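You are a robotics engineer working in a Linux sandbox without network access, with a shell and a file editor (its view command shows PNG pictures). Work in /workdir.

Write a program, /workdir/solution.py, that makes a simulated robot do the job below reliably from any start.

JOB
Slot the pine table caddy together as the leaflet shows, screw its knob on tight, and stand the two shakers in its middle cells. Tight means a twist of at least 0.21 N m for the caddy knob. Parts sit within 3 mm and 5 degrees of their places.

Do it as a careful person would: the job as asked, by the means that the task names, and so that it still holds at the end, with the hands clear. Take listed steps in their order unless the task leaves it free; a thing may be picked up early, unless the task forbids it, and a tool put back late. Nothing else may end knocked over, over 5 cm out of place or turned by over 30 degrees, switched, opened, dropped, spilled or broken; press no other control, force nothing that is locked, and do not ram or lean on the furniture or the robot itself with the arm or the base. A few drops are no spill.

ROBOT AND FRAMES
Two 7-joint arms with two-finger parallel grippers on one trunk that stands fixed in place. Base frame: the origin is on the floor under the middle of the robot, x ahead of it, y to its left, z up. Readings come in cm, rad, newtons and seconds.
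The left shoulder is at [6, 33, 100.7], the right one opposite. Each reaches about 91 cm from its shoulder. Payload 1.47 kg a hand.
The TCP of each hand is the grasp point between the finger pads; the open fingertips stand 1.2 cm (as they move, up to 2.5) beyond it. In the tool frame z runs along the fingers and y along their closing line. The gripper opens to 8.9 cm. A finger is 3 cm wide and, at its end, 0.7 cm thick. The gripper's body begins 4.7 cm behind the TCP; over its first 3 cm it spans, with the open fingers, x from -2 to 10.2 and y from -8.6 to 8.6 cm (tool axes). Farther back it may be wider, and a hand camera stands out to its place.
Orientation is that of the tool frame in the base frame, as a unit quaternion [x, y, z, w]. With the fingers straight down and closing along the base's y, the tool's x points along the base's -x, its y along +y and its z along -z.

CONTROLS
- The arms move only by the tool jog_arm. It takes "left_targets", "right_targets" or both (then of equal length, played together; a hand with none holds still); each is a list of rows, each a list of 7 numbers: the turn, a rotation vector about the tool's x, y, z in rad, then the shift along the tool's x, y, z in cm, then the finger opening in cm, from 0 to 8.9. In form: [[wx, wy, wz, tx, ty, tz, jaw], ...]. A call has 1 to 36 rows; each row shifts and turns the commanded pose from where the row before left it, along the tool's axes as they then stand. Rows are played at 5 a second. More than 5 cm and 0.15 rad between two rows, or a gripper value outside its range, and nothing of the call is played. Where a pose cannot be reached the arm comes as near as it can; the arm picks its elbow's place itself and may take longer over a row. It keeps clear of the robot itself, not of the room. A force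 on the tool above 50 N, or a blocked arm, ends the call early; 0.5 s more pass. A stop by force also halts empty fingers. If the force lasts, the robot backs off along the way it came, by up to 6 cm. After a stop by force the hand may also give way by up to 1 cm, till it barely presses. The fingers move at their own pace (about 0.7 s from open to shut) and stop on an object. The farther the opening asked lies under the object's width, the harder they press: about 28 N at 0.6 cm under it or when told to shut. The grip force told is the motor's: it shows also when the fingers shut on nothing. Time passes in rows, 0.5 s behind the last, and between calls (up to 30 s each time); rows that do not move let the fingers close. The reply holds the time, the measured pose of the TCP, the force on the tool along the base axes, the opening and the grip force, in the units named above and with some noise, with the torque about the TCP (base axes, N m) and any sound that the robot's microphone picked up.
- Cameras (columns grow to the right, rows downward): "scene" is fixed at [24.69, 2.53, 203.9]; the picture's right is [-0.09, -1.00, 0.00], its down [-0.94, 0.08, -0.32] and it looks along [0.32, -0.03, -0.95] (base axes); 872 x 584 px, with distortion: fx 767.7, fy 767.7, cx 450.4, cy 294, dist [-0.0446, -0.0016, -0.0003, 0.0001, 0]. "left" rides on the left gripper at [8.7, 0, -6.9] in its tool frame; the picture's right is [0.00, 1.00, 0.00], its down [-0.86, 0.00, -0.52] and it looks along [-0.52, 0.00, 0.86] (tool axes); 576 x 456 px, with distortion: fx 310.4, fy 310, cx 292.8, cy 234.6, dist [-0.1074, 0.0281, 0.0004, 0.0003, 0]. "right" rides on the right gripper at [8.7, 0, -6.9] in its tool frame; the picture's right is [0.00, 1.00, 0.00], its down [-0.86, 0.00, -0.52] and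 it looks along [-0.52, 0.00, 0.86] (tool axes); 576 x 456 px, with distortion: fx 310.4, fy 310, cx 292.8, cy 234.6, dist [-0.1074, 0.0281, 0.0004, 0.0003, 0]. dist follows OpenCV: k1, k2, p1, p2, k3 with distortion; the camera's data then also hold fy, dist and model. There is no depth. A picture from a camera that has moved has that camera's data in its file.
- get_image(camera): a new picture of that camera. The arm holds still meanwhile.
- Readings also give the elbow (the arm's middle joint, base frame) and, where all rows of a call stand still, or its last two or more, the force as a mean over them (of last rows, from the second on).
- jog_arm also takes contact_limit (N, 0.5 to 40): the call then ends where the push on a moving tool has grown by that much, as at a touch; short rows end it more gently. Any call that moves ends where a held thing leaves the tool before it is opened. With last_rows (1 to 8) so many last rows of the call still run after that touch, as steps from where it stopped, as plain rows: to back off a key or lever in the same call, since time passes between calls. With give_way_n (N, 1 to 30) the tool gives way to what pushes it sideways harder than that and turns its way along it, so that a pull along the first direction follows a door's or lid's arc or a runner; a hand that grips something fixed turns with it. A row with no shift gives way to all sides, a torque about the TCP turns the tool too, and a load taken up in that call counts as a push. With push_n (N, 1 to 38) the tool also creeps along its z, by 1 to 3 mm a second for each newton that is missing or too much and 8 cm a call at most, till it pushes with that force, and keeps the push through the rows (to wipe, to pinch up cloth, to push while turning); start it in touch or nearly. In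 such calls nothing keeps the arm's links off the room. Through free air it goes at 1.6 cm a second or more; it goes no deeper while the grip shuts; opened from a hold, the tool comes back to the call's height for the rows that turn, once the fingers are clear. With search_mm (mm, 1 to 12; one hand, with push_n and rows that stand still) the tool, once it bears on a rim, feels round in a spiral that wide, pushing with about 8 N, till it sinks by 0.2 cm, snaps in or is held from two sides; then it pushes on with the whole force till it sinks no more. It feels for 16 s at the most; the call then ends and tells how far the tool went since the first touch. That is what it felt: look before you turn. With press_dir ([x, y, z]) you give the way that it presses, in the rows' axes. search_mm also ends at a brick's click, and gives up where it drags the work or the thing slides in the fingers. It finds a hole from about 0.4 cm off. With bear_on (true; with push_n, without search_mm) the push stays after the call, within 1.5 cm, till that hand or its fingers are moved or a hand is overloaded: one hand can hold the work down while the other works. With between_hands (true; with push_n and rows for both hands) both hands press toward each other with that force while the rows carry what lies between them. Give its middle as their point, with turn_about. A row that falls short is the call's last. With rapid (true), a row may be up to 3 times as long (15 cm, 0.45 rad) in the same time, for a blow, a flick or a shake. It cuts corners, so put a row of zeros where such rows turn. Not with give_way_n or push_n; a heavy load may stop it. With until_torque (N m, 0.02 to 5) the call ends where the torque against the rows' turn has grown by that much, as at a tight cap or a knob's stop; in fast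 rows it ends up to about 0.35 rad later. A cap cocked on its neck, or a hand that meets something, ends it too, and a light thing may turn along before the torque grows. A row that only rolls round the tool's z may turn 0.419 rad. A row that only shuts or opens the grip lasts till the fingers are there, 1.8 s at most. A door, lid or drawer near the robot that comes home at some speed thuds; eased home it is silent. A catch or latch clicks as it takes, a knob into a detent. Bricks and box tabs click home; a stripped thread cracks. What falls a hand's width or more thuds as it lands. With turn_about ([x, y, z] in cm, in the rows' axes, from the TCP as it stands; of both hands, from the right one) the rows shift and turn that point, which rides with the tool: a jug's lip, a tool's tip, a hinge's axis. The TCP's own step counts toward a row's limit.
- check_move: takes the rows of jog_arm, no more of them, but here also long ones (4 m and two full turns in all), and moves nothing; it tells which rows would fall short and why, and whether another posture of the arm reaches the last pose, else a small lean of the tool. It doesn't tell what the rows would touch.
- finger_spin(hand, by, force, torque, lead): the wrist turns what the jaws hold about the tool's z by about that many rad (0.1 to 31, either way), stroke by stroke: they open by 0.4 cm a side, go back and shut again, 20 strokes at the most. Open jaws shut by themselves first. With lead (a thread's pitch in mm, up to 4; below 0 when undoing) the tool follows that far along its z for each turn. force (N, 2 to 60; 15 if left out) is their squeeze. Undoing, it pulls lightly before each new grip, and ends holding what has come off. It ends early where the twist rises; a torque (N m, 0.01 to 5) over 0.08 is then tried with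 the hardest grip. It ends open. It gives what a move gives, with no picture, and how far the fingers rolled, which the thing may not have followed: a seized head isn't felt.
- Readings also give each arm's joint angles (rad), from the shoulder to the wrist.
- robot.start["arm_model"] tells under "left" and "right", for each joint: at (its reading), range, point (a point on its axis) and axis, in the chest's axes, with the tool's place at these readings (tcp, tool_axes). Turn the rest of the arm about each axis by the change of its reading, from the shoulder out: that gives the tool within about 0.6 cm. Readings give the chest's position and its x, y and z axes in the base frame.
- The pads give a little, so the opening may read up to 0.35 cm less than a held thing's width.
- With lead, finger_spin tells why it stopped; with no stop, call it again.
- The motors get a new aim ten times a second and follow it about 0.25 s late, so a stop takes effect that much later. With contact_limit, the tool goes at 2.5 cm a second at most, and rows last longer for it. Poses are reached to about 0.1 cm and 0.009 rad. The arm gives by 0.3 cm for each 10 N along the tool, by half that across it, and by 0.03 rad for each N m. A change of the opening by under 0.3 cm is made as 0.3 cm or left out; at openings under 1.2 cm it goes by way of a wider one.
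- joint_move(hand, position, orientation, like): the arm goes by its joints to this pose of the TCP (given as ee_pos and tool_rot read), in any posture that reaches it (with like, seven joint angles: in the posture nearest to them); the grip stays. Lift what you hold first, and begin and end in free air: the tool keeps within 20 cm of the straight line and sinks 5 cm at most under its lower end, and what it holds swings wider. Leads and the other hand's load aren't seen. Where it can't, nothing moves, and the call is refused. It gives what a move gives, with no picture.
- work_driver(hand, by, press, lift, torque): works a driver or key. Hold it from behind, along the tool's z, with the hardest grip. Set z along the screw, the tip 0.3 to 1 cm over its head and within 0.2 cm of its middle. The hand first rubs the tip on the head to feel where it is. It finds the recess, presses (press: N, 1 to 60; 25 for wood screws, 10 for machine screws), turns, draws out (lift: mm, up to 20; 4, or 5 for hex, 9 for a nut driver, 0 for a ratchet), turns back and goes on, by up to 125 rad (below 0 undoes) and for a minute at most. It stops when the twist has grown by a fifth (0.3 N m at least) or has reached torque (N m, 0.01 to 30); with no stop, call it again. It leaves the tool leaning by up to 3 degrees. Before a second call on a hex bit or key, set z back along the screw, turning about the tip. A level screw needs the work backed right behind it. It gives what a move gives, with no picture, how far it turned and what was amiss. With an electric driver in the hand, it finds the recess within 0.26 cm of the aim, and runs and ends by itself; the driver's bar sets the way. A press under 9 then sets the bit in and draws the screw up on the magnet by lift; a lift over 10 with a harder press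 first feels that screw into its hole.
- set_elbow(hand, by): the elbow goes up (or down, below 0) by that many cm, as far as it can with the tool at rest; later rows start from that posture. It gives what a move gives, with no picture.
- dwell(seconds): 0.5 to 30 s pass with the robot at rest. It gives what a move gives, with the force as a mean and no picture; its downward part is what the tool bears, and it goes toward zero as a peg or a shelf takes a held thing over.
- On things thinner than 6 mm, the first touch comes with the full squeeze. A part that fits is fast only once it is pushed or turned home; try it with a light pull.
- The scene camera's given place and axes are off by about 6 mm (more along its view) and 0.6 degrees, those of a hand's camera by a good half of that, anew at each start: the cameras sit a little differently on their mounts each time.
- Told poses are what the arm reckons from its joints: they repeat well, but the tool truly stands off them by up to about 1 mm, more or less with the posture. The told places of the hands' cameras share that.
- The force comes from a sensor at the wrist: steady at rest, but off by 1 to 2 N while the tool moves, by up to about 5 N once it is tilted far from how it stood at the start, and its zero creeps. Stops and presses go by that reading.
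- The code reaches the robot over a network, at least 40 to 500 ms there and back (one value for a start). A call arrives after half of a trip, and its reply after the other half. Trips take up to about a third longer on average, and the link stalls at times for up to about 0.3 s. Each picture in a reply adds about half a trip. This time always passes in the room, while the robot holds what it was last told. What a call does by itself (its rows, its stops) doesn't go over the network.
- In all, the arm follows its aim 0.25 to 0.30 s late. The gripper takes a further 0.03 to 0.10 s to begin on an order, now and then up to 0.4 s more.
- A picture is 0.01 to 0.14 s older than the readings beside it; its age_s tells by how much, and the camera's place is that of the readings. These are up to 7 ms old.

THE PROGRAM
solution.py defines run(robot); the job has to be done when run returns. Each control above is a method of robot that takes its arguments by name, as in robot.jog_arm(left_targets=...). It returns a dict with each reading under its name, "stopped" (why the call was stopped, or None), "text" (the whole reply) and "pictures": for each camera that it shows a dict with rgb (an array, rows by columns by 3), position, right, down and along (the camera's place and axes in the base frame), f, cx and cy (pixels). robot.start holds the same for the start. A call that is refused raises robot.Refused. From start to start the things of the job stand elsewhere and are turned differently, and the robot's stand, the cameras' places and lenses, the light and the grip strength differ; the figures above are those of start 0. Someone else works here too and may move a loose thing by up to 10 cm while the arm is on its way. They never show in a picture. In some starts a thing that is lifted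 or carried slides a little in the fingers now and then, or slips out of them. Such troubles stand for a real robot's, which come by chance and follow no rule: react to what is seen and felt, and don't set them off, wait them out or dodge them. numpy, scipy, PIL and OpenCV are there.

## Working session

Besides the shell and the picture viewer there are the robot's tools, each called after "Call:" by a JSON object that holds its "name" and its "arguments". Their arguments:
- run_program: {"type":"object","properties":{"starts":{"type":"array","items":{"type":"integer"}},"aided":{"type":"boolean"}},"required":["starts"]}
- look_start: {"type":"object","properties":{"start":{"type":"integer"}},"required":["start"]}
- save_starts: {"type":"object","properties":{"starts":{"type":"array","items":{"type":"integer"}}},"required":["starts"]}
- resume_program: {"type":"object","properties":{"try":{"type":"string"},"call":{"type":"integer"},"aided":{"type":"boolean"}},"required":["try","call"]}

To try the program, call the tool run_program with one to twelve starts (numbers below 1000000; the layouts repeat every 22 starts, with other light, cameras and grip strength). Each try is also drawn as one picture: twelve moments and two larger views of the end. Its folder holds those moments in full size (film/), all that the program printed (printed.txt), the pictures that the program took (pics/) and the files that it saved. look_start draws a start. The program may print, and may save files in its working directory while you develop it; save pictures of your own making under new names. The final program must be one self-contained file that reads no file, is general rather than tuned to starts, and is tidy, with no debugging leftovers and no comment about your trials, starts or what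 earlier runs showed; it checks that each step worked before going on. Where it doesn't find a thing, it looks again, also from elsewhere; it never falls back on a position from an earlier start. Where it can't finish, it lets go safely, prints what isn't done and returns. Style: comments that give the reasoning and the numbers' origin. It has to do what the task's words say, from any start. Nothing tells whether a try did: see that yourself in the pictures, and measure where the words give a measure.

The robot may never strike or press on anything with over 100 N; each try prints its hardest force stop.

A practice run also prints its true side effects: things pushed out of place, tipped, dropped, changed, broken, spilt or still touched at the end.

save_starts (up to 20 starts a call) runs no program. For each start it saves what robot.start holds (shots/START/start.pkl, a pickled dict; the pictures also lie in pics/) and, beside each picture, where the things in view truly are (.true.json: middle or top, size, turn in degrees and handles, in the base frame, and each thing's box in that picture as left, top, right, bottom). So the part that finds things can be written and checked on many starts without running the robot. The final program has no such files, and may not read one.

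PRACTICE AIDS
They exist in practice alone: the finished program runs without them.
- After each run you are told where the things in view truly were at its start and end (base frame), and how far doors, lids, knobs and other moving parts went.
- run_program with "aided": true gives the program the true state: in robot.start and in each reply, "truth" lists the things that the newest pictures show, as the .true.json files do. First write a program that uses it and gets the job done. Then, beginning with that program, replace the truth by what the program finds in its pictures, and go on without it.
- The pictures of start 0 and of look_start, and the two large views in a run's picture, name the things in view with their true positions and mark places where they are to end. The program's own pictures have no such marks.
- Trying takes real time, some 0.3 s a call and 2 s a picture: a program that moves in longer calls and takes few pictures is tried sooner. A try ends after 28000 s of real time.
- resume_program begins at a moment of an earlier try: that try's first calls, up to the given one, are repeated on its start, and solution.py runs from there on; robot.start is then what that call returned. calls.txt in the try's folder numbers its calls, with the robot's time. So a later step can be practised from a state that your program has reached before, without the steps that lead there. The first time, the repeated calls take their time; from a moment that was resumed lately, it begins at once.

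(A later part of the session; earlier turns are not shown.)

```bash
cd /workdir && cat src/40_scene.py
```

```text
# ---------------------------------------------------------------- what is where

# How far a fit may move things, as standard deviations (cm, rad).
UPRIGHT = vec(0.5, 0.5, 0.15, 0, 0, 3 * DEG)
LOOSE = vec(0.5, 0.5, 0.5, 6 * DEG, 6 * DEG, 6 * DEG)
ARM_ERROR = vec(0.05, 0.05, 0.05, 0.001, 0.001, 0.001)
MOUNT_ERROR = vec(0.5, 0.5, 0.5, 0.01, 0.01, 0.01)
SHOWN = 0.3     # things that are there score 0.4 to 0.8 in a picture, look-alikes under 0.25


def is_turned(body):
    return isinstance(body.shapes[0], Turned)


def lean(body):
    return angle_between(body.world().R[:, 2], EZ)


def stands(body):
    return lean(body) < 25 * DEG


def lying(body, height):
    """A turned body on its side about the origin, its top toward x, on a face at this height.
    The knob's bulb is thicker than its foot; a shaker's cap is thinner than its glass."""
    tilt, middle = (86, 1.42) if body.shapes is KNOB else (92, 1.9)
    R = rot(EY * tilt * DEG)
    return Frame(EZ * (height + middle) - R @ body.pivot, R)


class Scene:
    """The program's belief about the table, kept up to date from pictures."""

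    def __init__(self):
        self.mat = Body("cutting board", MAT)
        # The leaflet leans back from just behind the cutting board; the hands stay out of there.
        steps = [block(x, 60, -45, 45, -2, z) for x, z in ((19, 6), (22, 14), (25, 27))]
        self.backdrop = Body("leaflet", steps, parent=self.mat)
        self.floor = new_floor()
        self.long_rack, long_boards = new_rack("long rack", 19, 15.6, [
            ("side rail", SIDE_RAIL, -6), ("side rail", SIDE_RAIL, 0), ("middle rail", MIDDLE_RAIL, 6)])
        self.short_rack, self.cross_boards = new_rack("short rack", 11, 19.2, [
            ("cross board", CROSS_BOARD, y) for y in (7.8, 2.6, -2.6, -7.8)])
        self.side_rails, self.middle_rail = long_boards[:2], long_boards[2]
        self.boards = long_boards + self.cross_boards
        self.knob = new_knob()
        self.shakers = [new_shaker(), new_shaker()]
        self.known = []     # the bodies that have been found
        self.missed = collections.defaultdict(list)     # where each got lost, then where it wasn't
        self.scores = {}    # for the last fit: {body: (agreement of its edges, points seen)}

    def top(self):
        """Height of the cutting board's top."""
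        return self.mat.t[2]

    def support(self, point):
        """Height of what is under a point: the caddy's floor, the cutting board or the table."""
        on_mat, on_floor = ((np.abs(b.world().into(point)) < b.high)[:2].all() for b in (self.mat, self.floor))
        return self.top() + (FLOOR_THICK if on_floor else 0 if on_mat else -MAT_THICK)

    def family(self, body):
        """A body and all that rides with it."""
        return [b for b in dict.fromkeys([body, *self.boards, self.knob, *self.shakers])
                if body in b.chain()]

    def besides(self, bodies):
        return [b for b in self.known if b not in bodies]

    def forget(self, body):
        if body in self.known:
            self.missed[body].append(body.middle())
        self.known = self.besides(self.family(body))

    def room(self, points, ignore=()):
        """Each point's distance from the table and all that is on it."""
        table = points[:, 2] - self.top() + MAT_THICK + 100 * (self.mat in ignore)
        bodies = [b for b in [*self.known, self.backdrop] if b not in ignore]
        return np.min([table, *(body.distance(points) for body in bodies)], 0)

    def clearance(self, balls, ignore=()):
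        return (self.room(balls[:, :3], ignore) - balls[:, 3]).min(initial=np.inf)

    # -- fitting

    def lay(self, body):
        """Give a lying turned body the height and slant at which it rests on what is under it."""
        pose, shape = body.world(), body.shapes[0]
        h = np.linspace(0.4, shape.h[-1] - 0.4, 15)
        drops, half = np.arange(1.5, -3.0, -0.04), shape.radius(h)[:, None] / 2
        centres = pose.out(h[:, None] * EZ)[:, None] + drops[:, None] * EZ
        # Only its underside is tested: what it merely lies against doesn't carry it.
        room = self.room((centres - half[..., None] * EZ).reshape(-1, 3), [body])
        touch = room.reshape(len(h), -1) < half
        touch[:, -1] = True
        z = centres[np.arange(len(h)), touch.argmax(1), 2]
        # It lies on the two points, one each side of its middle, that hold the middle highest.
        middle = body.pivot[2]
        slopes = [(z[i], (z[j] - z[i]) / (h[j] - h[i]), h[i]) for i in range(8) for j in range(8, 15)]
        height, slope = max((z0 + slope * (middle - h0), slope) for z0, slope, h0 in slopes)
        R = spin(heading(pose.R[:, 2])) @ rot(EY * np.arccos(np.clip(slope, -0.6, 0.6)))
        body.put(Frame(np.r_[body.middle()[:2], height] - R @ body.pivot, R))

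    def settle(self, body, views, wide=1.0):
        """Fit a body and what rides with it to the views; returns how well it shows (0 to 1)."""
        group = self.family(body)
        others, shift = self.besides(group), (wide, 0.125)
        if body.tipped:
            sweep(views, group, others, body, {0: shift, 1: shift, 2: shift}, 24)
            sweep(views, group, others, body, {k: (9 * DEG, 1.5 * DEG) for k in (3, 4, 5)})
            free = LOOSE
        elif stands(body):
            turn = {} if is_turned(body) else {5: (3 * DEG, 0.75 * DEG)}
            sweep(views, group, others, body, {0: shift, 1: shift, 2: (0.3, 0.3), **turn}, 24)
            free = UPRIGHT
        else:
            for _ in range(2):      # its own x axis points down
                self.lay(body)
                sweep(views, group, others, body, {1: shift, 2: shift, 3: (12 * DEG, 3 * DEG)}, 24)
            self.lay(body)
            free = vec(0.1, 0.5, 0.5, 6 * DEG, 1.5 * DEG, 0)
        self.adjust(views, group, {body: free})
        return self.judge(group, views)

    def adjust(self, views, bodies, free, blurs=(2, 1.2, 0.8)):
        """Fit the bodies to the views; those that ride with another keep within their play."""
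        riders = [b for b in bodies if b.home]
        self.scores = fit(views, bodies, self.known, {**{b: b.play for b in riders}, **free}, blurs,
                          {b: b.home for b in riders if b not in free})

    def judge(self, bodies, views):
        """One figure for the edges (of the last fit) and the colours of some bodies."""
        seen = sum(self.scores[b][1] for b in bodies)
        edges = sum(self.scores[b][0] * self.scores[b][1] for b in bodies) / (seen + 10)
        shown = [b for b in bodies if self.scores[b][1] > 0.1 * seen] or bodies
        colours = np.mean([colour_match(views, b, self.known) for b in shown])
        return edges * max(ramp(colours, 0.15, 0.6), ramp(edges, 0.5, 0.8))

    def calibrate(self, views):
        """Find the cameras' mounting errors: all views have to show the same rigid things."""
        roots = [self.mat, self.floor, self.long_rack, self.short_rack]
        bodies = sum(map(self.family, roots), [])
        for view in views:
            sweep([view], bodies, [], view.slack, {2: (1.2, 0.3), 3: (0.05, 0.005), 4: (0.05, 0.005)}, 24)
            fit([view], bodies, [], {view.slack: 2 * MOUNT_ERROR}, (3, 1.5))
        free = {**{v.mount: MOUNT_ERROR for v in views}, **{v.slack: ARM_ERROR for v in views},
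                **{b: UPRIGHT * [1, 1, 4, 1, 1, 1] for b in roots}}
        self.adjust(views, bodies, free, (1.5,))
        for view in views:
            view.slack.put(Frame())
        self.adjust(views, bodies, free)
        self.mat.t[2] = self.floor.t[2]     # the floor's edges are the sharper ones
        return self.judge(bodies[1:], views)

    # -- searching

    def find_mat(self, views):
        """The green rectangle; the height at which it has its true size is its height."""
        green = np.any([Plan(view).colour(75.0, "green") > 127 for view in views], 0)
        mask = cv2.morphologyEx(green.astype(np.uint8), cv2.MORPH_OPEN, np.ones((3, 3)))
        # Things that stand on the board cut its green into pieces, so join these first.
        _, labels, stats, _ = cv2.connectedComponentsWithStats(cv2.dilate(mask, np.ones((15, 15))))
        if len(stats) < 2:
            return False
        i, j = np.nonzero(mask * (labels == 1 + np.argmax(stats[1:, cv2.CC_STAT_AREA])))
        corners = cv2.boxPoints(cv2.minAreaRect(np.c_[Plan.X[i], Plan.Y[j]].astype(np.float32)))
        short, long = sorted([corners[1] - corners[0], corners[2] - corners[1]], key=norm)
        scale = norm(short) / 33
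        if not (0.8 < scale < 1.25 and abs(norm(long) - 72) < 12):
            return False
        eye = np.mean([v.camera().t for v in views], 0)
        self.mat.put(Frame(eye + (np.r_[corners.mean(0), 75.0] - eye) / scale,
                           spin(wrap(heading(short), np.pi))))
        self.known = [self.mat]
        sweep(views, [self.mat], [], self.mat, {1: (2, 0.2), 2: (2.4, 0.2)})
        # The cameras aren't calibrated yet, so each view may be off by their mounting error.
        free = {self.mat: UPRIGHT * [4, 4, 20, 1, 1, 1], **{v.slack: MOUNT_ERROR for v in views}}
        return fit(views, [self.mat], [], free, (5, 3, 2, 1))[self.mat][0] > SHOWN

    def rests(self, body):
        """The usual ways for a body to rest, each as (pose about the origin, yaws, whether aslant)."""
        top = self.top()
        if is_turned(body):
            return [(Frame(EZ * top), [0.0], False), (Frame(EZ * (top - MAT_THICK)), [0.0], False),
                    (lying(body, top - MAT_THICK / 2), np.arange(0, 360, 10) * DEG, False)]
        board, period = body in self.boards, 360 if body is self.long_rack else 180
        return [(Frame(EZ * (top + RACK_BASE * board)), np.arange(0, period, 4) * DEG, board)]

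    def rests_after_fall(self, body):
        """What has fallen may also be on a rack, in the caddy or on top of it, and aslant."""
        def resting(turn, z, step):
            R = rot(turn * DEG)
            return Frame(EZ * (self.top() + z) - R @ body.pivot, R), np.arange(0, 360, step) * DEG, True

        if body in self.boards:
            return [resting(90 * EX, z + body.high[1], 4) for z in (0, 1.8, 6.7)]
        return ([(Frame(EZ * (self.top() + FLOOR_THICK)), [0.0], False), resting(180 * EY, 4.5, 360)]
                + [(lying(body, self.top() + z), np.arange(0, 360, 10) * DEG, False) for z in (1.3, 7)]
                + [resting(tilt * EY, z, 10) for tilt in (30, 60, 120, 150) for z in (4, 7)])

    def near_mat(self, points, body):
        """Whether the body could have come to lie there. The table's front edge, which looks like
        a board, is 3 to 5 cm before the cutting board's."""
        x, y, _ = self.mat.into(points).T
        return (x > (-16 if body in self.boards else -22)) & (x < 16.5) & (np.abs(y) < 62)

    def possible(self, body):
        """Whether the body would rest on something near the cutting board, and be in nothing."""
        pose, ignore = body.world(), [self.mat, self.backdrop, *self.family(body)]
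        if body.tipped:
            rests = -0.6 < self.clearance(pose.carry(body.balls), ignore[1:]) < 0.8
        else:
            rests = not (is_turned(body) and stands(body)) or abs(pose.t[2] - self.support(pose.t)) < 0.8
        # Boards are thinner than the overlap that is let pass, so their middle line is tested too.
        core = pose.out(body.pivot + np.linspace(-0.7, 0.7, 9)[:, None] * EX * body.high)
        return (rests and self.near_mat(body.middle(), body) and (self.room(core, ignore) < 0.15).mean() < 0.4
                and self.clearance(pose.carry(body.balls), ignore) > -1.05)

    def unlikely(self, body):
        """What is taken off a body's score for being far from where it got lost, or at a place
        where a closer look has already failed to show it."""
        lost, *wrong = [norm((body.middle() - place)[:2]) for place in self.missed[body]] or [0]
        return 0.004 * max(lost - 10, 0) + 0.08 * sum(distance < 3 for distance in wrong)

    def novelty(self, body, plans):
        """The share of the body's edges in the pictures that no known thing accounts for."""
        new = total = 1e-9
        for plan in plans:
            edges, z = Edges(plan.view, self.family(body), self.known, 3), round(self.top())
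            old = plan.explained(z)[plan.cells(z, edges.points(), edges.tangents)]
            new, total = new + edges.agreement() @ ~old, total + edges.agreement().sum()
        return new / total

    def find(self, body, views, fallen=False):
        """Search the views for a body; the best few places are fitted. Returns how well it shows."""
        # A board's long edges fit many things, so more is asked of it.
        needed, best = SHOWN * (1.3 if body in self.boards else 1), (-np.inf, 0.0, body.world(), False)
        self.forget(body)
        body.home, plans = None, [Plan(view, self.known) for view in views]
        for pose, body.tipped in self.candidates(body, views, fallen):
            body.put(pose)
            score = self.settle(body, views, 1.2 if fallen and is_turned(body) else 0.6)
            if score > max(needed, best[0]) and self.possible(body):
                rank = score * (0.4 + 0.6 * self.novelty(body, plans)) - self.unlikely(body)
                best = max(best, (rank, score, body.world(), body.tipped), key=lambda entry: entry[0])
            if best[0] > 0.5:
                break
        rank, score, pose, body.tipped = best
        body.put(pose)
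        self.known += self.family(body) if score else []
        return max(rank, 0.01) if score else 0.0

    def candidates(self, body, views, fallen):
        """Likely poses for a body, each with whether it is aslant; the usual ones come first."""
        yield from self.places(body, views, self.rests(body))
        if body in self.boards or fallen and is_turned(body):
            yield from self.places(body, views, self.rests_after_fall(body))
        if body in self.boards:
            yield from self.leanings(body, views)

    def places(self, body, views, rests):
        """Poses for a body by templates of its rests, seen from above."""
        hits, queue = [[] for _ in rests], []
        for view in views:
            plan = Plan(view, self.known)
            for (rest, yaws, _), found in zip(rests, hits):
                body.put(rest)
                for score, place in plan.search(template(self.family(body)), yaws, 25):
                    body.put(place @ rest)
                    found.append((score - self.unlikely(body), place))
        for (rest, _, body.tipped), found in zip(rests, hits):
            places = []
            for score, place in sorted(found, key=lambda hit: -hit[0]):
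                body.put(place @ rest)
                new = all(np.greater(place.apart(p), (1.0, 20 * DEG)).any() for p in places)
                if new and len(places) < 4 and (self.near_mat(body.middle(), body) if body.tipped else self.possible(body)):
                    queue.append((0.3 * len(places) - score, body.world(), body.tipped))
                    places.append(place)
        return [entry[1:] for entry in sorted(queue, key=lambda entry: entry[0])[:16]]

    def leanings(self, board, views):
        """Poses for a board that leans in any way: straight edges that nothing accounts for are
        sought near where it got lost, then its outline along them."""
        z, lost = round(self.top()) + 3, self.missed[board][0]
        plans = [Plan(view, self.known, 0) for view in views]
        edges = straight_edges(plans, z, self.top() + np.arange(-0.6, 13, 0.4),
                               lambda p: self.near_mat(p, board) & (norm((p - lost)[:, :2], axis=1) < 28))
        hits = []
        for score, pose in (board_along(edge, board, plans, z) for edge in edges[:40]):
            if -2 < self.clearance(pose.carry(board.balls), [self.backdrop]) < 2:
                hits.append((score, pose))
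        return [(pose, True) for _, pose in sorted(hits, key=lambda hit: -hit[0])[:10]]
```

```bash
cd /workdir && cat src/50_arm.py
```

```text
# ---------------------------------------------------------------- the arms

# From the arm model: TCP to wrist along and across the tool; the two long links, and how far
# each is kinked from the axis that it rolls about.
HAND_LENGTH, WRIST_OFFSET = 24.7, 7.6
UPPER_ARM, FOREARM, KINKS = 29.77, 35.12, vec(10.2, 12.7) * DEG
STRETCH = UPPER_ARM + FOREARM - 1.5     # the elbow is never made quite straight
CAMERA = vec(8.7, 0, -6.9)              # in the tool frame
CAMERA_TILT = 31 * DEG                  # the tool's tilt at which the camera looks straight down


class Dropped(Trouble):
    """A held thing has left the fingers."""

    def __init__(self, body):
        super().__init__(f"the {body.name} slipped out of the fingers")
        self.body = body


class Refusal(Trouble):
    """The robot didn't take an order."""


class Arm:
    def __init__(self, robot, side):
        self.robot, self.side, self.sign = robot, side, 1 if side == "left" else -1
        start = robot.start
        model = start["arm_model"][side]
        chest = Frame(start["chest position"], np.array(start["chest axes"]).T)
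        self.q0, self.limits = np.array(model["at"]), np.array(model["range"]).T
        self.joints, self.axes = chest.out(model["point"]), unit(model["axis"] @ chest.R.T)
        self.tool0 = chest @ Frame(model["tcp"], np.array(model["tool_axes"]).T)
        self.shoulder = self.joints[0]
        aside = self.shoulder + vec(44, 16 * self.sign, 0)     # beside the work, above all of it
        self.rest = Frame(aside, tool_axes(self.azimuth(aside), 15 * DEG))
        self.tool, self.mount = Frame(), Frame()    # measured pose; the camera's mounting error
        self.pinch = Frame(parent=self.tool)        # a held thing rides with this and may slide
        self.held, self.other = None, None
        self.taken_at = None                        # the tool's pose when it took what it holds
        self.jaw, self.jaw_sent = OPEN, None        # the opening asked for
        self.read(start)

    def read(self, reply):
        turn = Rotation.from_quat(reply[self.side + "_tool_rot"]).as_matrix()
        self.tool.put(Frame(reply[self.side + "_ee_pos"], turn))
        self.q = np.array(reply[self.side + "_joint angles"])
        self.gap = reply[self.side + "_finger_gap"]

    # -- what the arm can reach

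    def links(self, q):
        """The tool's pose, and each joint's axis and place."""
        link, axes, points = Frame(), [], []
        for joint, axis, angle in zip(self.joints, self.axes, q - self.q0):
            axes.append(link.R @ axis)
            points.append(link.out(joint))
            R = rot(axis * angle)
            link = link @ Frame(joint - R @ joint, R)
        return link @ self.tool0, np.array(axes), np.array(points)

    def solve(self, pose):
        """Joint angles, elbow and wrist for a pose (or a stack), with the elbow straight up. The
        wrist is bent down or sideways if that takes at most 2 rad of forearm roll, else up."""
        down, up = self._solve(pose, 1), self._solve(pose, -1)
        return [np.where(np.abs(down[0][..., 4:5]) < 2, a, b) for a, b in zip(down, up)]

    def posture(self, pose):
        return self.solve(pose)[0]

    def _solve(self, pose, bend):
        x, z = pose.R[..., 0], pose.R[..., 2]
        flange = pose.t - HAND_LENGTH * z - self.shoulder
        offset = square_to(unit(flange * [1, 1, 0]) + EZ, z)
        for _ in range(5):      # the wrist's place and the forearm's direction depend on each other
            wrist = flange - WRIST_OFFSET * offset
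            cosine = (dot(wrist, wrist) - UPPER_ARM ** 2 - FOREARM ** 2) / (2 * UPPER_ARM * FOREARM)
            elbow = np.arccos(np.clip(cosine, -1, 1))
            lift = (np.arccos(unit(wrist)[..., 2]) - KINKS[0]
                    - np.arctan2(FOREARM * np.sin(elbow), UPPER_ARM + FOREARM * np.cos(elbow)))
            elbow += KINKS.sum()
            ahead, pitch = unit(wrist * [1, 1, 0]), (lift + elbow)[..., None]
            forearm = np.sin(pitch) * ahead + np.cos(pitch) * EZ
            offset = unit(offset + 2 * bend * square_to(forearm, z))
        under = np.cos(pitch) * ahead - np.sin(pitch) * EZ
        mirror = -self.sign
        q = np.stack([mirror * heading(ahead), lift, 0 * lift, elbow,
                      mirror * angle_about(forearm, under, bend * square_to(z, forearm)),
                      bend * np.arccos(np.clip(dot(forearm, z), -1, 1)),
                      mirror * angle_about(z, offset, x)], -1)
        upper = lift[..., None] + KINKS[0]
        return (q, self.shoulder + UPPER_ARM * (np.sin(upper) * ahead + np.cos(upper) * EZ),
                self.shoulder + wrist)

    def follow(self, q, poses):
        """The joint angles after a path, or None if it comes near a joint's limit or a straight
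        wrist, where the arm would wind itself up. The arm moves its joints as little as it can."""
        weights = vec(1, 1, 1, 30, 30, 30)      # 1 rad counts as 30 cm
        low, high = self.limits + [[0.12], [-0.12]]
        for pose in [*poses, poses[-1]]:
            now, axes, points = self.links(q)
            J = (np.c_[np.cross(axes, now.t - points), axes] * weights).T
            miss = weights * np.r_[pose.t - now.t, rotvec(pose.R @ now.R.T)]
            q = q + J.T @ np.linalg.solve(J @ J.T + 0.3 * np.eye(6), miss)
            if abs(q[5]) < 0.15 or np.any((q < low) | (q > high)):
                return None
        return q

    def azimuth(self, point):
        return heading(point - self.shoulder)

    def spare(self, pose):
        """How much farther (cm) the arm could stretch at this pose."""
        z = pose.R[..., 2]
        flange = pose.t - HAND_LENGTH * z - self.shoulder
        return STRETCH - norm(flange - WRIST_OFFSET * square_to(flange, z), axis=-1)

    def twist(self, pose):
        """How far the hand is turned from having its camera on the side away from the shoulder."""
        return wrap(heading(np.cross(EZ, pose.R[:, 1])) - self.azimuth(pose.t))

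    def strain(self, poses, rise=0.0):
        """How awkward each pose and the way up from it are for this arm; infinite if too much."""
        low = poses if isinstance(poses, Frame) else stack(poses)
        both = stack([low, low.moved(EZ * np.reshape(rise, (-1, 1)))])
        (q, _, wrist), spare = self.solve(both), self.spare(both)
        roll, bend, turn = q[..., 4], q[..., 5], q[..., 6]
        camera_up, fingers_up = low.R[:, 2, 0], low.R[:, 2, 2]
        # How far hand and wrist reach toward the other arm's half of the table.
        crossing = (0.02 * np.maximum(10 - self.sign * low.t[:, 1], 0)
                    + 0.08 * np.maximum(5 - self.sign * wrist[..., 1], 0))
        cost = (0.025 * np.maximum(7 - spare, 0) ** 2 + (turn / 1.9) ** 4 + 0.25 * roll ** 2 + 3 * (bend < 0)
                + (0.35 / np.maximum(np.abs(bend), 0.17)) ** 3 + (1 + fingers_up) ** 2 + crossing)
        bad = ((spare < -0.3) | (np.abs(turn) > 2.6) | (np.abs(bend) < 0.12) | (bend < -1.4)
               | (q[..., 3] > 2.9) | (camera_up < -0.6) | (fingers_up > 0.1))
        return np.where(bad, np.inf, cost).max(0)

    def path(self, a, b):
        """Close poses from a to b, turning the way that keeps the last joint within its range."""
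        yaws = [self.azimuth(p.t) + self.twist(p) for p in (a, b)]
        a, b = (Frame(p.t, spin(-yaw) @ p.R) for p, yaw in zip((a, b), yaws))
        distance, angle = a.apart(b)
        n = int(max(distance / 1.5, angle / (6 * DEG), abs(yaws[1] - yaws[0]) / (6 * DEG))) + 1
        poses = [(a.toward(b, s), yaws[0] + s * (yaws[1] - yaws[0])) for s in np.arange(1, n + 1) / n]
        return [self.leaned(Frame(p.t, spin(yaw) @ p.R)) for p, yaw in poses]

    def leaned(self, pose):
        """The pose, leaned toward the shoulder as far as it takes to bring it within reach."""
        axis = spin(self.azimuth(pose.t)) @ -EY
        for _ in range(40):
            if self.spare(pose) >= -0.3:
                break
            pose = Frame(pose.t, rot(axis * DEG) @ pose.R)
        return pose

    def balls(self, *poses, gap=None):
        """Hand, wrist and forearm as balls in the base frame: at these poses, or as they are."""
        hand = hand_balls(round(self.gap if gap is None else gap, 1))
        elbows, wrists = self.solve(stack(poses))[1:] if poses else self.links(self.q)[2][3:5, None]
        forearm = [np.c_[wrists + s * (elbows - wrists), np.full(len(wrists), radius)]
                   for s, radius in ((0, 6.5), (0.25, 5.5), (0.5, 5.5), (0.75, 5.5))]
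        return np.vstack([pose.carry(hand) for pose in poses or [self.tool]] + forearm)

    def load(self, *poses):
        """The held thing as balls: with the tool at these poses, or as it is."""
        if not self.held:
            return np.zeros((0, 4))
        return np.vstack([(p @ self.in_hand()).carry(self.held.balls) for p in poses or [self.tool]])

    def swept(self, *poses, gap=None):
        return np.vstack([self.balls(*poses, gap=gap), self.load(*poses)])

    def over_source(self, height):
        """The tool's pose over where the load came from, with the load's underside at this height."""
        low = (self.load(self.taken_at) @ vec(0, 0, 1, -1)).min()
        return self.taken_at.moved(EZ * (height - low))

    def in_hand(self):
        return self.pinch @ self.held

    # -- moving

    def call(self, control, **arguments):
        try:
            reply = getattr(self.robot, control)(**arguments)
        except self.robot.Refused as refusal:
            raise Refusal(f"{control} was refused: {refusal}") from None
        self.read(reply)
        self.other.read(reply)
        stopped = reply["stopped"] or ""
        if "left the tool" in stopped and control == "jog_arm":
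            self.call("dwell", seconds=0.6)     # the fingers need that long to close on nothing
        for arm in (self, self.other):
            if arm.held and arm.gap < 0.25:
                raise Dropped(arm.let_go())
        return stopped

    def play(self, rows, **options):
        """Play rows of (turn, shift); returns why they were stopped, if they were."""
        if self.jaw != self.jaw_sent:       # a row of its own lasts till the fingers are there
            rows = [np.zeros(6), *rows]
        rows, self.jaw_sent = [[*map(float, row), float(self.jaw)] for row in rows], self.jaw
        for first in range(0, len(rows), 36):
            stopped = self.call("jog_arm", **{self.side + "_targets": rows[first:first + 36]}, **options)
            if stopped:
                return stopped
        return ""

    def rows(self, leg, pace):
        """Rows along a list of poses, starting and ending gently."""
        turn = 0.1 if self.held else 0.14       # a row may turn 0.15 rad
        effort = np.cumsum([0] + [max(np.divide(a.apart(b), (pace, turn))) + 1e-9
                                  for a, b in zip(leg, leg[1:])])
        steps = [0.5] + [1] * int(np.ceil(effort[-1] - 1.25)) + [0.5, 0.25] if effort[-1] > 0.6 else [1]
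        marks = np.interp(np.cumsum(steps) / sum(steps) * effort[-1], effort, np.arange(len(leg)))
        index = np.minimum(marks.astype(int), len(leg) - 2)
        poses = [leg[0]] + [leg[i].toward(leg[i + 1], m - i) for i, m in zip(index, marks)]
        moves = [a.inverse() @ b for a, b in zip(poses, poses[1:])]
        return [np.r_[rotvec(move.R), move.t] for move in moves]

    def move(self, *legs, pace=None, **options):
        """Go through poses, or lists of poses that are passed without slowing down."""
        rows, at = [], self.tool.world()
        for leg in legs:
            leg = [at, *(leg if isinstance(leg, list) else [leg])]
            rows += self.rows(leg, pace or (3.0 if self.held else 4.5))
            at = leg[-1]
        # A row at rest lets the arm, which follows 0.3 s late, arrive before it is read.
        return self.play(rows + [np.zeros(6)], **options)

    def go(self, *legs, **options):
        """A move through free air that has to arrive."""
        goal = legs[-1][-1] if isinstance(legs[-1], list) else legs[-1]
        stopped = self.move(*legs, **options)
        if "passed its limit" in stopped:
            raise Trouble(f"the {self.side} hand met something: {stopped}")
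        if not self.at(goal) and self.at(goal, 1.5, 6 * DEG):
            stopped = self.move(goal, **options)
        if not self.at(goal):
            raise Trouble(f"the {self.side} hand didn't arrive: {stopped or 'it fell short'}")

    def at(self, pose, distance=0.35, angle=1.3 * DEG):
        return np.all(np.less(self.tool.apart(pose), (distance, angle)))

    def feel(self, goal, force, pace=0.3, enough=0.0):
        """Go straight on till something resists; returns how much of the way is left.

        The force reading wavers while the tool moves, so a stop with more than `enough` of
        the way left counts only if a second try gets no farther.
        """
        way, left = unit(goal.t - self.tool.t), np.inf
        for _ in range(5):
            stopped = self.move(goal, pace=pace, contact_limit=force)
            before, left = left, (goal.t - self.tool.t) @ way
            if not stopped or left <= enough or before - left < 0.1:
                break
        return left

    def swing_to(self, pose, like=None):
        """Go by the joints, as a rule into the elbow-up posture; only for poses in free air."""
        like = self.posture(pose) if like is None else like
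        self.call("joint_move", hand=self.side, position=pose.t.tolist(), like=like.tolist(),
                  orientation=Rotation.from_matrix(pose.R).as_quat().tolist())

    def busy(self):
        return self.held or self.jaw == 0

    def set_jaw(self, opening):
        self.jaw, self.jaw_sent = opening, None
        self.play([])

    def hold(self, body, point):
        """Note that the body is in the fingers, which touch it round this point."""
        pose = body.world()
        self.pinch.put(Frame(point, self.tool.R), self.tool)
        body.put(pose, self.pinch)
        self.pinch.t[1] = 0     # the fingers have centred it
        self.held, self.taken_at = body, self.tool.world()
        body.home, body.tipped = None, False

    def let_go(self):
        body, self.held = self.held, None
        body.put(body.world())
        return body

    def look(self):
        picture = self.robot.get_image(camera=self.side)["pictures"][self.side]
        hands = [Body("hand", hand_shapes(round(a.gap, 1)), a.tool.t, a.tool.R) for a in (self, self.other)]
        return View(picture, self.mount, hands)


def camera_pose(target, yaw, slope, distance, raised=0.0):
    """The tool pose that puts the camera `distance` from a target, seeing it `slope` from the
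    vertical toward `yaw`, and `raised` above the picture's middle, clear of the fingers."""
    R = tool_axes(yaw, CAMERA_TILT + slope - raised)
    return Frame(target - distance * tool_axes(yaw, slope)[:, 2] - R @ CAMERA, R)
```

```bash
cd /workdir && cat src/60_crew.py
```

```text
# ---------------------------------------------------------------- getting about and looking

SAFE = 1.5      # room kept round hand and load while they travel
APART = 2.5     # room kept between the two arms


class NoWay(Trouble):
    """A hand is boxed in."""


def between(a, b):
    """The least room between two sets of balls."""
    b = b[(np.abs(b[:, :3] - a[:, :3].mean(0)) < np.ptp(a[:, :3], axis=0) + 20).all(1)]
    return (cdist(a[:, :3], b[:, :3]) - a[:, 3:] - b[:, 3]).min(initial=20.0)


class Crew:
    """Both arms, moving among the things of the scene and keeping the scene up to date."""

    def __init__(self, robot):
        self.scene = Scene()
        self.arms = left, right = Arm(robot, "left"), Arm(robot, "right")
        left.other, right.other = right, left
        self.worker = None      # the arm that last took something
        self.making_way = False
        self.doubtful = set()   # things that someone may have moved
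        self.fallen = set()     # things that have slipped out of the fingers
        self.failures, self.dice = 0, np.random.default_rng(0)

    def whim(self, *shape):
        """Chance costs that grow with a step's failures, so that a new try isn't the same one."""
        return self.dice.random(shape) * min(self.failures, 3)

    def skim(self, arm, start, goal):
        """Poses from over the start to over the goal that keep a load as low as the things under
        it allow, so that it can't fall far; None if no height will do."""
        scene, low = self.scene, min(start.t[2], goal.t[2])
        first, last = (pose.moved(EZ * (low - pose.t[2])) for pose in (start, goal))
        poses, lifts = [first, *arm.path(first, last)], [0]
        for pose in poses:
            lifts.append(max(lifts[-1] - 3, 0))
            while scene.clearance(arm.swept(arm.leaned(pose.moved(lifts[-1] * EZ))), scene.family(arm.held)) < SAFE:
                lifts[-1] += 1
                if lifts[-1] > 30:
                    return None
        lifts = np.array(lifts[1:], float)
        lifts[[0, -1]] = np.maximum(lifts[[0, -1]], (start.t[2] - low, goal.t[2] - low))
        # One hump with sloping sides, a step wider than needed since the arm cuts corners.
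        lifts = np.minimum(np.maximum.accumulate(lifts), np.maximum.accumulate(lifts[::-1])[::-1])
        steps = np.abs(np.arange(len(lifts)) - np.arange(len(lifts))[:, None])
        lifts = (lifts - 2.2 * np.maximum(steps - 1, 0)).max(1)
        return [arm.leaned(pose.moved(lift * EZ)) for pose, lift in zip(poses, lifts)]

    def ways(self, arm, start, goal, detour):
        """Ways between two poses, the better ones first, each as its legs (up, across, down).
        A detour draws the hand back toward its shoulder at one end or both."""
        def legs(*poses):
            return [[arm.leaned(a), *arm.path(a, b)] for a, b in zip(poses, poses[1:])
                    if np.any(np.greater(a.apart(b), (0.05, 0.3 * DEG)))]

        across = arm.held and self.skim(arm, start, goal)
        if across:
            yield legs(start, across[0]), [across], legs(across[-1], goal)
        yield [], [[start, *arm.path(start, goal)]], []
        inward = spin(arm.azimuth(goal.t)) @ -EX
        for back, on in [(0, 0)] + [(0, 12), (12, 0), (12, 12), (20, 20)] * detour:
            for rise in np.arange(0, 26, 1.5):
                height = max(start.t[2], goal.t[2]) + rise
                a, b = (p.moved(EZ * (height - p.t[2])) for p in (start, goal))
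                across = [a, a.moved(back * inward), b.moved(on * inward)] + [goal.moved(on * inward), goal] * bool(on)
                yield legs(start, a), legs(*across) or [[b]], legs(b, goal) * (not on)

    def route(self, arm, goal, detour=False):
        """The first way to a pose that keeps clear of things and of the other arm, as
        (legs up and across, leg down); None if there is none."""
        start = arm.tool.world()
        ignore = self.scene.family(arm.held) if arm.held else []
        other = arm.other.swept()
        apart = min(APART, between(arm.swept(start), other) - 0.2)
        crossings = 0
        for up, across, down in self.ways(arm, start, goal, detour):
            if self.scene.clearance(arm.swept(*sum(across, [])), ignore) >= SAFE - 0.1:
                if between(arm.swept(*sum(up + across + down, [])[::-2]), other) > apart:
                    return up + across, down
                crossings += 1
                if crossings > 2 and not detour:
                    break
        return None

    def free_way(self, arm, goal):
        """A route for which the other hand has made way if it had to and could."""
        way = self.route(arm, goal)
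        if not way and self.make_way(arm.other):
            way = self.route(arm, goal)
        way = way or self.route(arm, goal, True)
        if not way:
            raise NoWay(f"there is no free way for the {arm.side} hand")
        return way

    def make_way(self, arm):
        """Withdraw a hand unless it is busy or is itself being waited for."""
        if arm.busy() or self.making_way:
            return False
        self.making_way = True
        try:
            self.withdraw(arm)
            return True
        except NoWay:
            return False
        finally:
            self.making_way = False

    def travel(self, arm, goal, jaw=None):
        """Take a hand to a pose, in a posture from which it can go on."""
        if jaw is not None and not arm.held:
            arm.jaw = jaw
        if arm.at(goal, 0.1, 0.5 * DEG) and arm.jaw == arm.jaw_sent:
            return
        over, down = self.free_way(arm, goal)
        # The elbow drifts with every move, so an empty hand takes the chance to set it right.
        q = arm.follow(arm.q, sum(over + down, []))
        if q is None or not arm.held and np.abs(q - arm.posture(goal)).max() > 0.8:
            if self.swing_over(arm, goal):
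                over, down = self.free_way(arm, goal)
        arm.go(*over)
        if down:
            arm.go(*down)

    def swing_over(self, arm, goal):
        """Go by the joints to a pose high over the goal; says whether that could be done."""
        scene, start = self.scene, arm.tool.world()
        ignore = scene.family(arm.held) if arm.held else []
        # Such a move may sink 5 cm under its lower end, and what is held hangs farther down.
        height = max(b.top() for b in scene.besides(ignore)) + 9 + 9 * bool(arm.held)
        start, high = (arm.leaned(p.moved(EZ * max(height - p.t[2], 0))) for p in (start, goal))
        inward = spin(arm.azimuth(goal.t)) @ -EX
        ends = [high.moved(back * inward) for back in (0, 5, -5, 12)]
        rise = arm.path(arm.tool.world(), start)
        first = arm.follow(arm.q, rise)
        first = arm.q if first is None else first
        for end, cost in zip(ends, arm.strain(ends)):
            postures = np.linspace(first, arm.posture(end), 11)
            poses = [arm.links(q)[0] for q in postures]
            if cost == np.inf or scene.clearance(arm.swept(*poses[1:]), ignore) < SAFE + 1:
                continue
            near = between(arm.swept(*rise, *poses), arm.other.swept()) < APART + 1
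            if near and not self.make_way(arm.other):
                continue
            if not arm.at(start, 1, 5 * DEG):
                arm.move(rise)
            # A swing that would dip or bulge too far to be allowed is made in two halves.
            dip = min(start.t[2], end.t[2]) - min(pose.t[2] for pose in poses)
            with contextlib.suppress(Refusal):
                if dip > 4 or norm(poses[5].t - (start.t + end.t) / 2) > 17:
                    arm.swing_to(poses[5], postures[5])
                arm.swing_to(end)
                return True
        return False

    def withdraw(self, arm):
        """Send a hand out of the way; with a load, over where that came from, so that it would
        fall on the table if it slipped."""
        if arm.held:
            self.travel(arm, arm.leaned(arm.over_source(self.scene.top() + 12)))
        else:
            self.travel(arm, arm.rest, OPEN)

    # -- looking

    def vantage(self, arm, target, slopes, distance, avoid=None, merit=lambda eye: 1):
        """The best pose to see a point from, as (cost, pose).

        avoid: balls to keep away from; merit: how good a place is for the camera, from 0 to 1.
        """
        choices = list(itertools.product(range(-75, 76, 15), slopes, (0, 4, 8), (7, 18)))
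        poses = [camera_pose(target, arm.azimuth(target) + turn * DEG, slope * DEG, distance + extra, up * DEG)
                 for turn, slope, extra, up in choices]
        costs = arm.strain(poses) + self.whim(len(poses)) + [
            0.1 * extra + 0.03 * (abs(slope - slopes[0]) + up) for _, slope, extra, up in choices]
        best = np.inf, None
        for i in np.argsort(costs):
            if costs[i] >= best[0]:
                break
            cost = costs[i] + 8 * (1 - merit(poses[i].out(CAMERA)))
            if cost < best[0] and self.is_free(arm, poses[i], avoid):
                best = cost, poses[i]
        return best

    def is_free(self, arm, pose, avoid=None):
        balls = arm.balls(pose, gap=OPEN)
        return (self.scene.clearance(balls) > SAFE + 0.3
                and (avoid is None or between(balls, avoid) > APART + 0.5))

    def look(self, arm):
        """A picture. Loose things that should show in it and don't are noted as doubtful."""
        scene, view = self.scene, arm.look()
        for body in (*scene.shakers, scene.knob):
            if body in scene.known and not body.parent and colour_match([view], body, scene.known, 1) < 0.15:
                self.doubtful.add(body)
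        # The floor is loose till it carries a part; its slots tell whether it is still in place.
        floor = scene.floor
        if floor in scene.known and not floor.parent and not scene.family(floor)[1:]:
            if len(Edges(view, [floor], scene.known, 1).uv) > 70 and not self.sees(floor, [view], 0.7):
                self.doubtful.add(floor)
        return view

    def look_at(self, target, slopes, distance):
        """Bring the camera that gets there best to a view of a point; returns its arm, if any."""
        options = [(*self.vantage(arm, target, slopes, distance), arm) for arm in self.arms if not arm.held]
        _, pose, arm = min(options, key=lambda option: option[0])
        if pose is None:
            return None
        self.travel(arm, pose, OPEN)
        self.worker = None
        return arm

    def sees(self, body, views, wide=1.0):
        """Whether the body, with what it rides on, shows about where it is believed to be.
        If so, the belief is corrected."""
        root = body.chain()[-1]
        group = self.scene.family(root)
        before = [Frame(b.t, b.R) for b in group]
        if self.scene.settle(root, views, wide) > SHOWN and (
                body is root or self.scene.judge([body], views) > 0.8 * SHOWN):
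            return True
        for b, pose in zip(group, before):
            b.put(b.parent.world() @ pose if b.parent else pose, b.parent)
        return False

    def overview(self, spots):
        """Pictures straight down; each spot is the camera's place in the cutting board's axes."""
        views, self.worker = [], None
        for arm in self.arms:
            if arm.held and spots:
                self.withdraw(arm)
        for x, y, height in spots:
            arm = self.arms[int(y < 0)]
            arm = arm.other if arm.held else arm
            # A hand that can't get past the other's load looks from nearer its own side.
            for shift in (0, 13, 26):
                pose = arm.leaned(camera_pose(self.scene.mat.out((x, y + shift * arm.sign, 0)), 0, 0, height))
                with contextlib.suppress(NoWay):
                    if arm.strain([pose], -1) < np.inf:
                        self.travel(arm, pose, OPEN)
                        views.append(arm.look())
                        break
        return views

    def locate(self, body, views):
        """Find a thing anew: in the given views from above, else in others from nearer by."""
        scene, views, fallen = self.scene, list(views), body in self.fallen
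        scene.forget(body)
        # Telling how a fallen thing leans takes pictures from places that aren't in one line.
        x, y, _ = np.clip(scene.mat.into(body.middle()), (-8, -30, 0), (0, 30, 0))
        rounds = [[(x - 11, y, 33), (x + 2, y, 33)] * fallen, [(-3, 9, 33), (-12, -9, 33)],
                  [(-8, 42, 38), (-8, -44, 38)], [(-13, 14, 33), (2, -22, 33)]]
        for k, spots in enumerate(rounds):
            views = views[:2 * fallen or 2 * (k == 0)] + self.overview(spots)
            score = views and scene.find(body, views, fallen or k == 3)
            if score:
                # What shows poorly is confirmed from close by, and from another side.
                near = score < 1.6 * SHOWN and self.look_at(body.middle(), (15, 0, 30), 21)
                if not near or self.sees(body, [near.look()], 0.7):
                    return self.fallen.discard(body)
                scene.forget(body)
        raise Trouble(f"the {body.name} is nowhere to be seen")

    def lose(self, body):
        self.scene.forget(body)
        body.put(body.world())
        body.home, self.scene.missed[body] = None, [body.middle()]
        self.fallen.add(body)

    def take_stock(self):
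        """Look over the whole table, and find what isn't where it was."""
        scene = self.scene
        views = self.overview([(-9, 19, 43), (-9, -22, 43)])
        things = [scene.floor, scene.long_rack, scene.short_rack, *scene.shakers, scene.knob, *scene.boards]
        loose = [b for b in things if b.parent is None]
        unseen = [b for b in loose if b in scene.known and not self.sees(b, views)]
        # What has fallen comes first, as it may hide something that hasn't moved at all.
        for body in sorted(loose, key=lambda b: (b not in self.fallen, b in unseen)):
            needed = body not in (scene.long_rack, scene.short_rack) or scene.family(body)[1:]
            if body not in scene.known or body in unseen and needed and not self.sees(body, views):
                for other in unseen:
                    if other is not body and is_turned(other) and not self.sees(other, views):
                        scene.forget(other)
                self.locate(body, views)
        self.doubtful.clear()

    def survey(self):
        """Find the cutting board and the kit, and calibrate both hand cameras on them."""
        scene = self.scene
        # From 43 cm up, two pictures cover all of the table that the arms can work on.
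        for x, y in ((60, 6), (56, -6), (56, 18)):
            for arm in self.arms:
                arm.swing_to(camera_pose(vec(x, y + 22 * arm.sign, 75), 0, 0, 43))
            views = [arm.look() for arm in self.arms]
            if scene.find_mat(views) and all(
                    scene.find(b, views) for b in (scene.floor, scene.long_rack, scene.short_rack)):
                break
        else:
            raise Trouble("the cutting board with the kit on it is nowhere to be seen")
        # Tilting and rolling a hand tells its camera's error from that of the things' places.
        for arm in self.arms:
            self.withdraw(arm.other)
            toward = arm.azimuth(scene.floor.t)
            place = scene.floor.t + spin(toward) @ vec(-14, 0, 21.5)
            poses = [Frame(place + 3 * EZ * bool(roll), tool_axes(toward, tilt * DEG) @ spin(roll * DEG))
                     for tilt, roll in ((22, 80), (12, 0), (22, -80))]
            _, aslant = self.vantage(arm, scene.floor.t, (30, 25, 35), 30)
            for pose in poses + [aslant] * bool(aslant):
                self.travel(arm, arm.leaned(pose), OPEN)
                views.append(arm.look())
        if scene.calibrate(views) < 1.5 * SHOWN:
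            raise Trouble("the pictures don't agree with each other")
        for body in (*scene.shakers, scene.knob):
            scene.forget(body)
        for body in (*scene.shakers, scene.knob):
            self.locate(body, views[:2])
```

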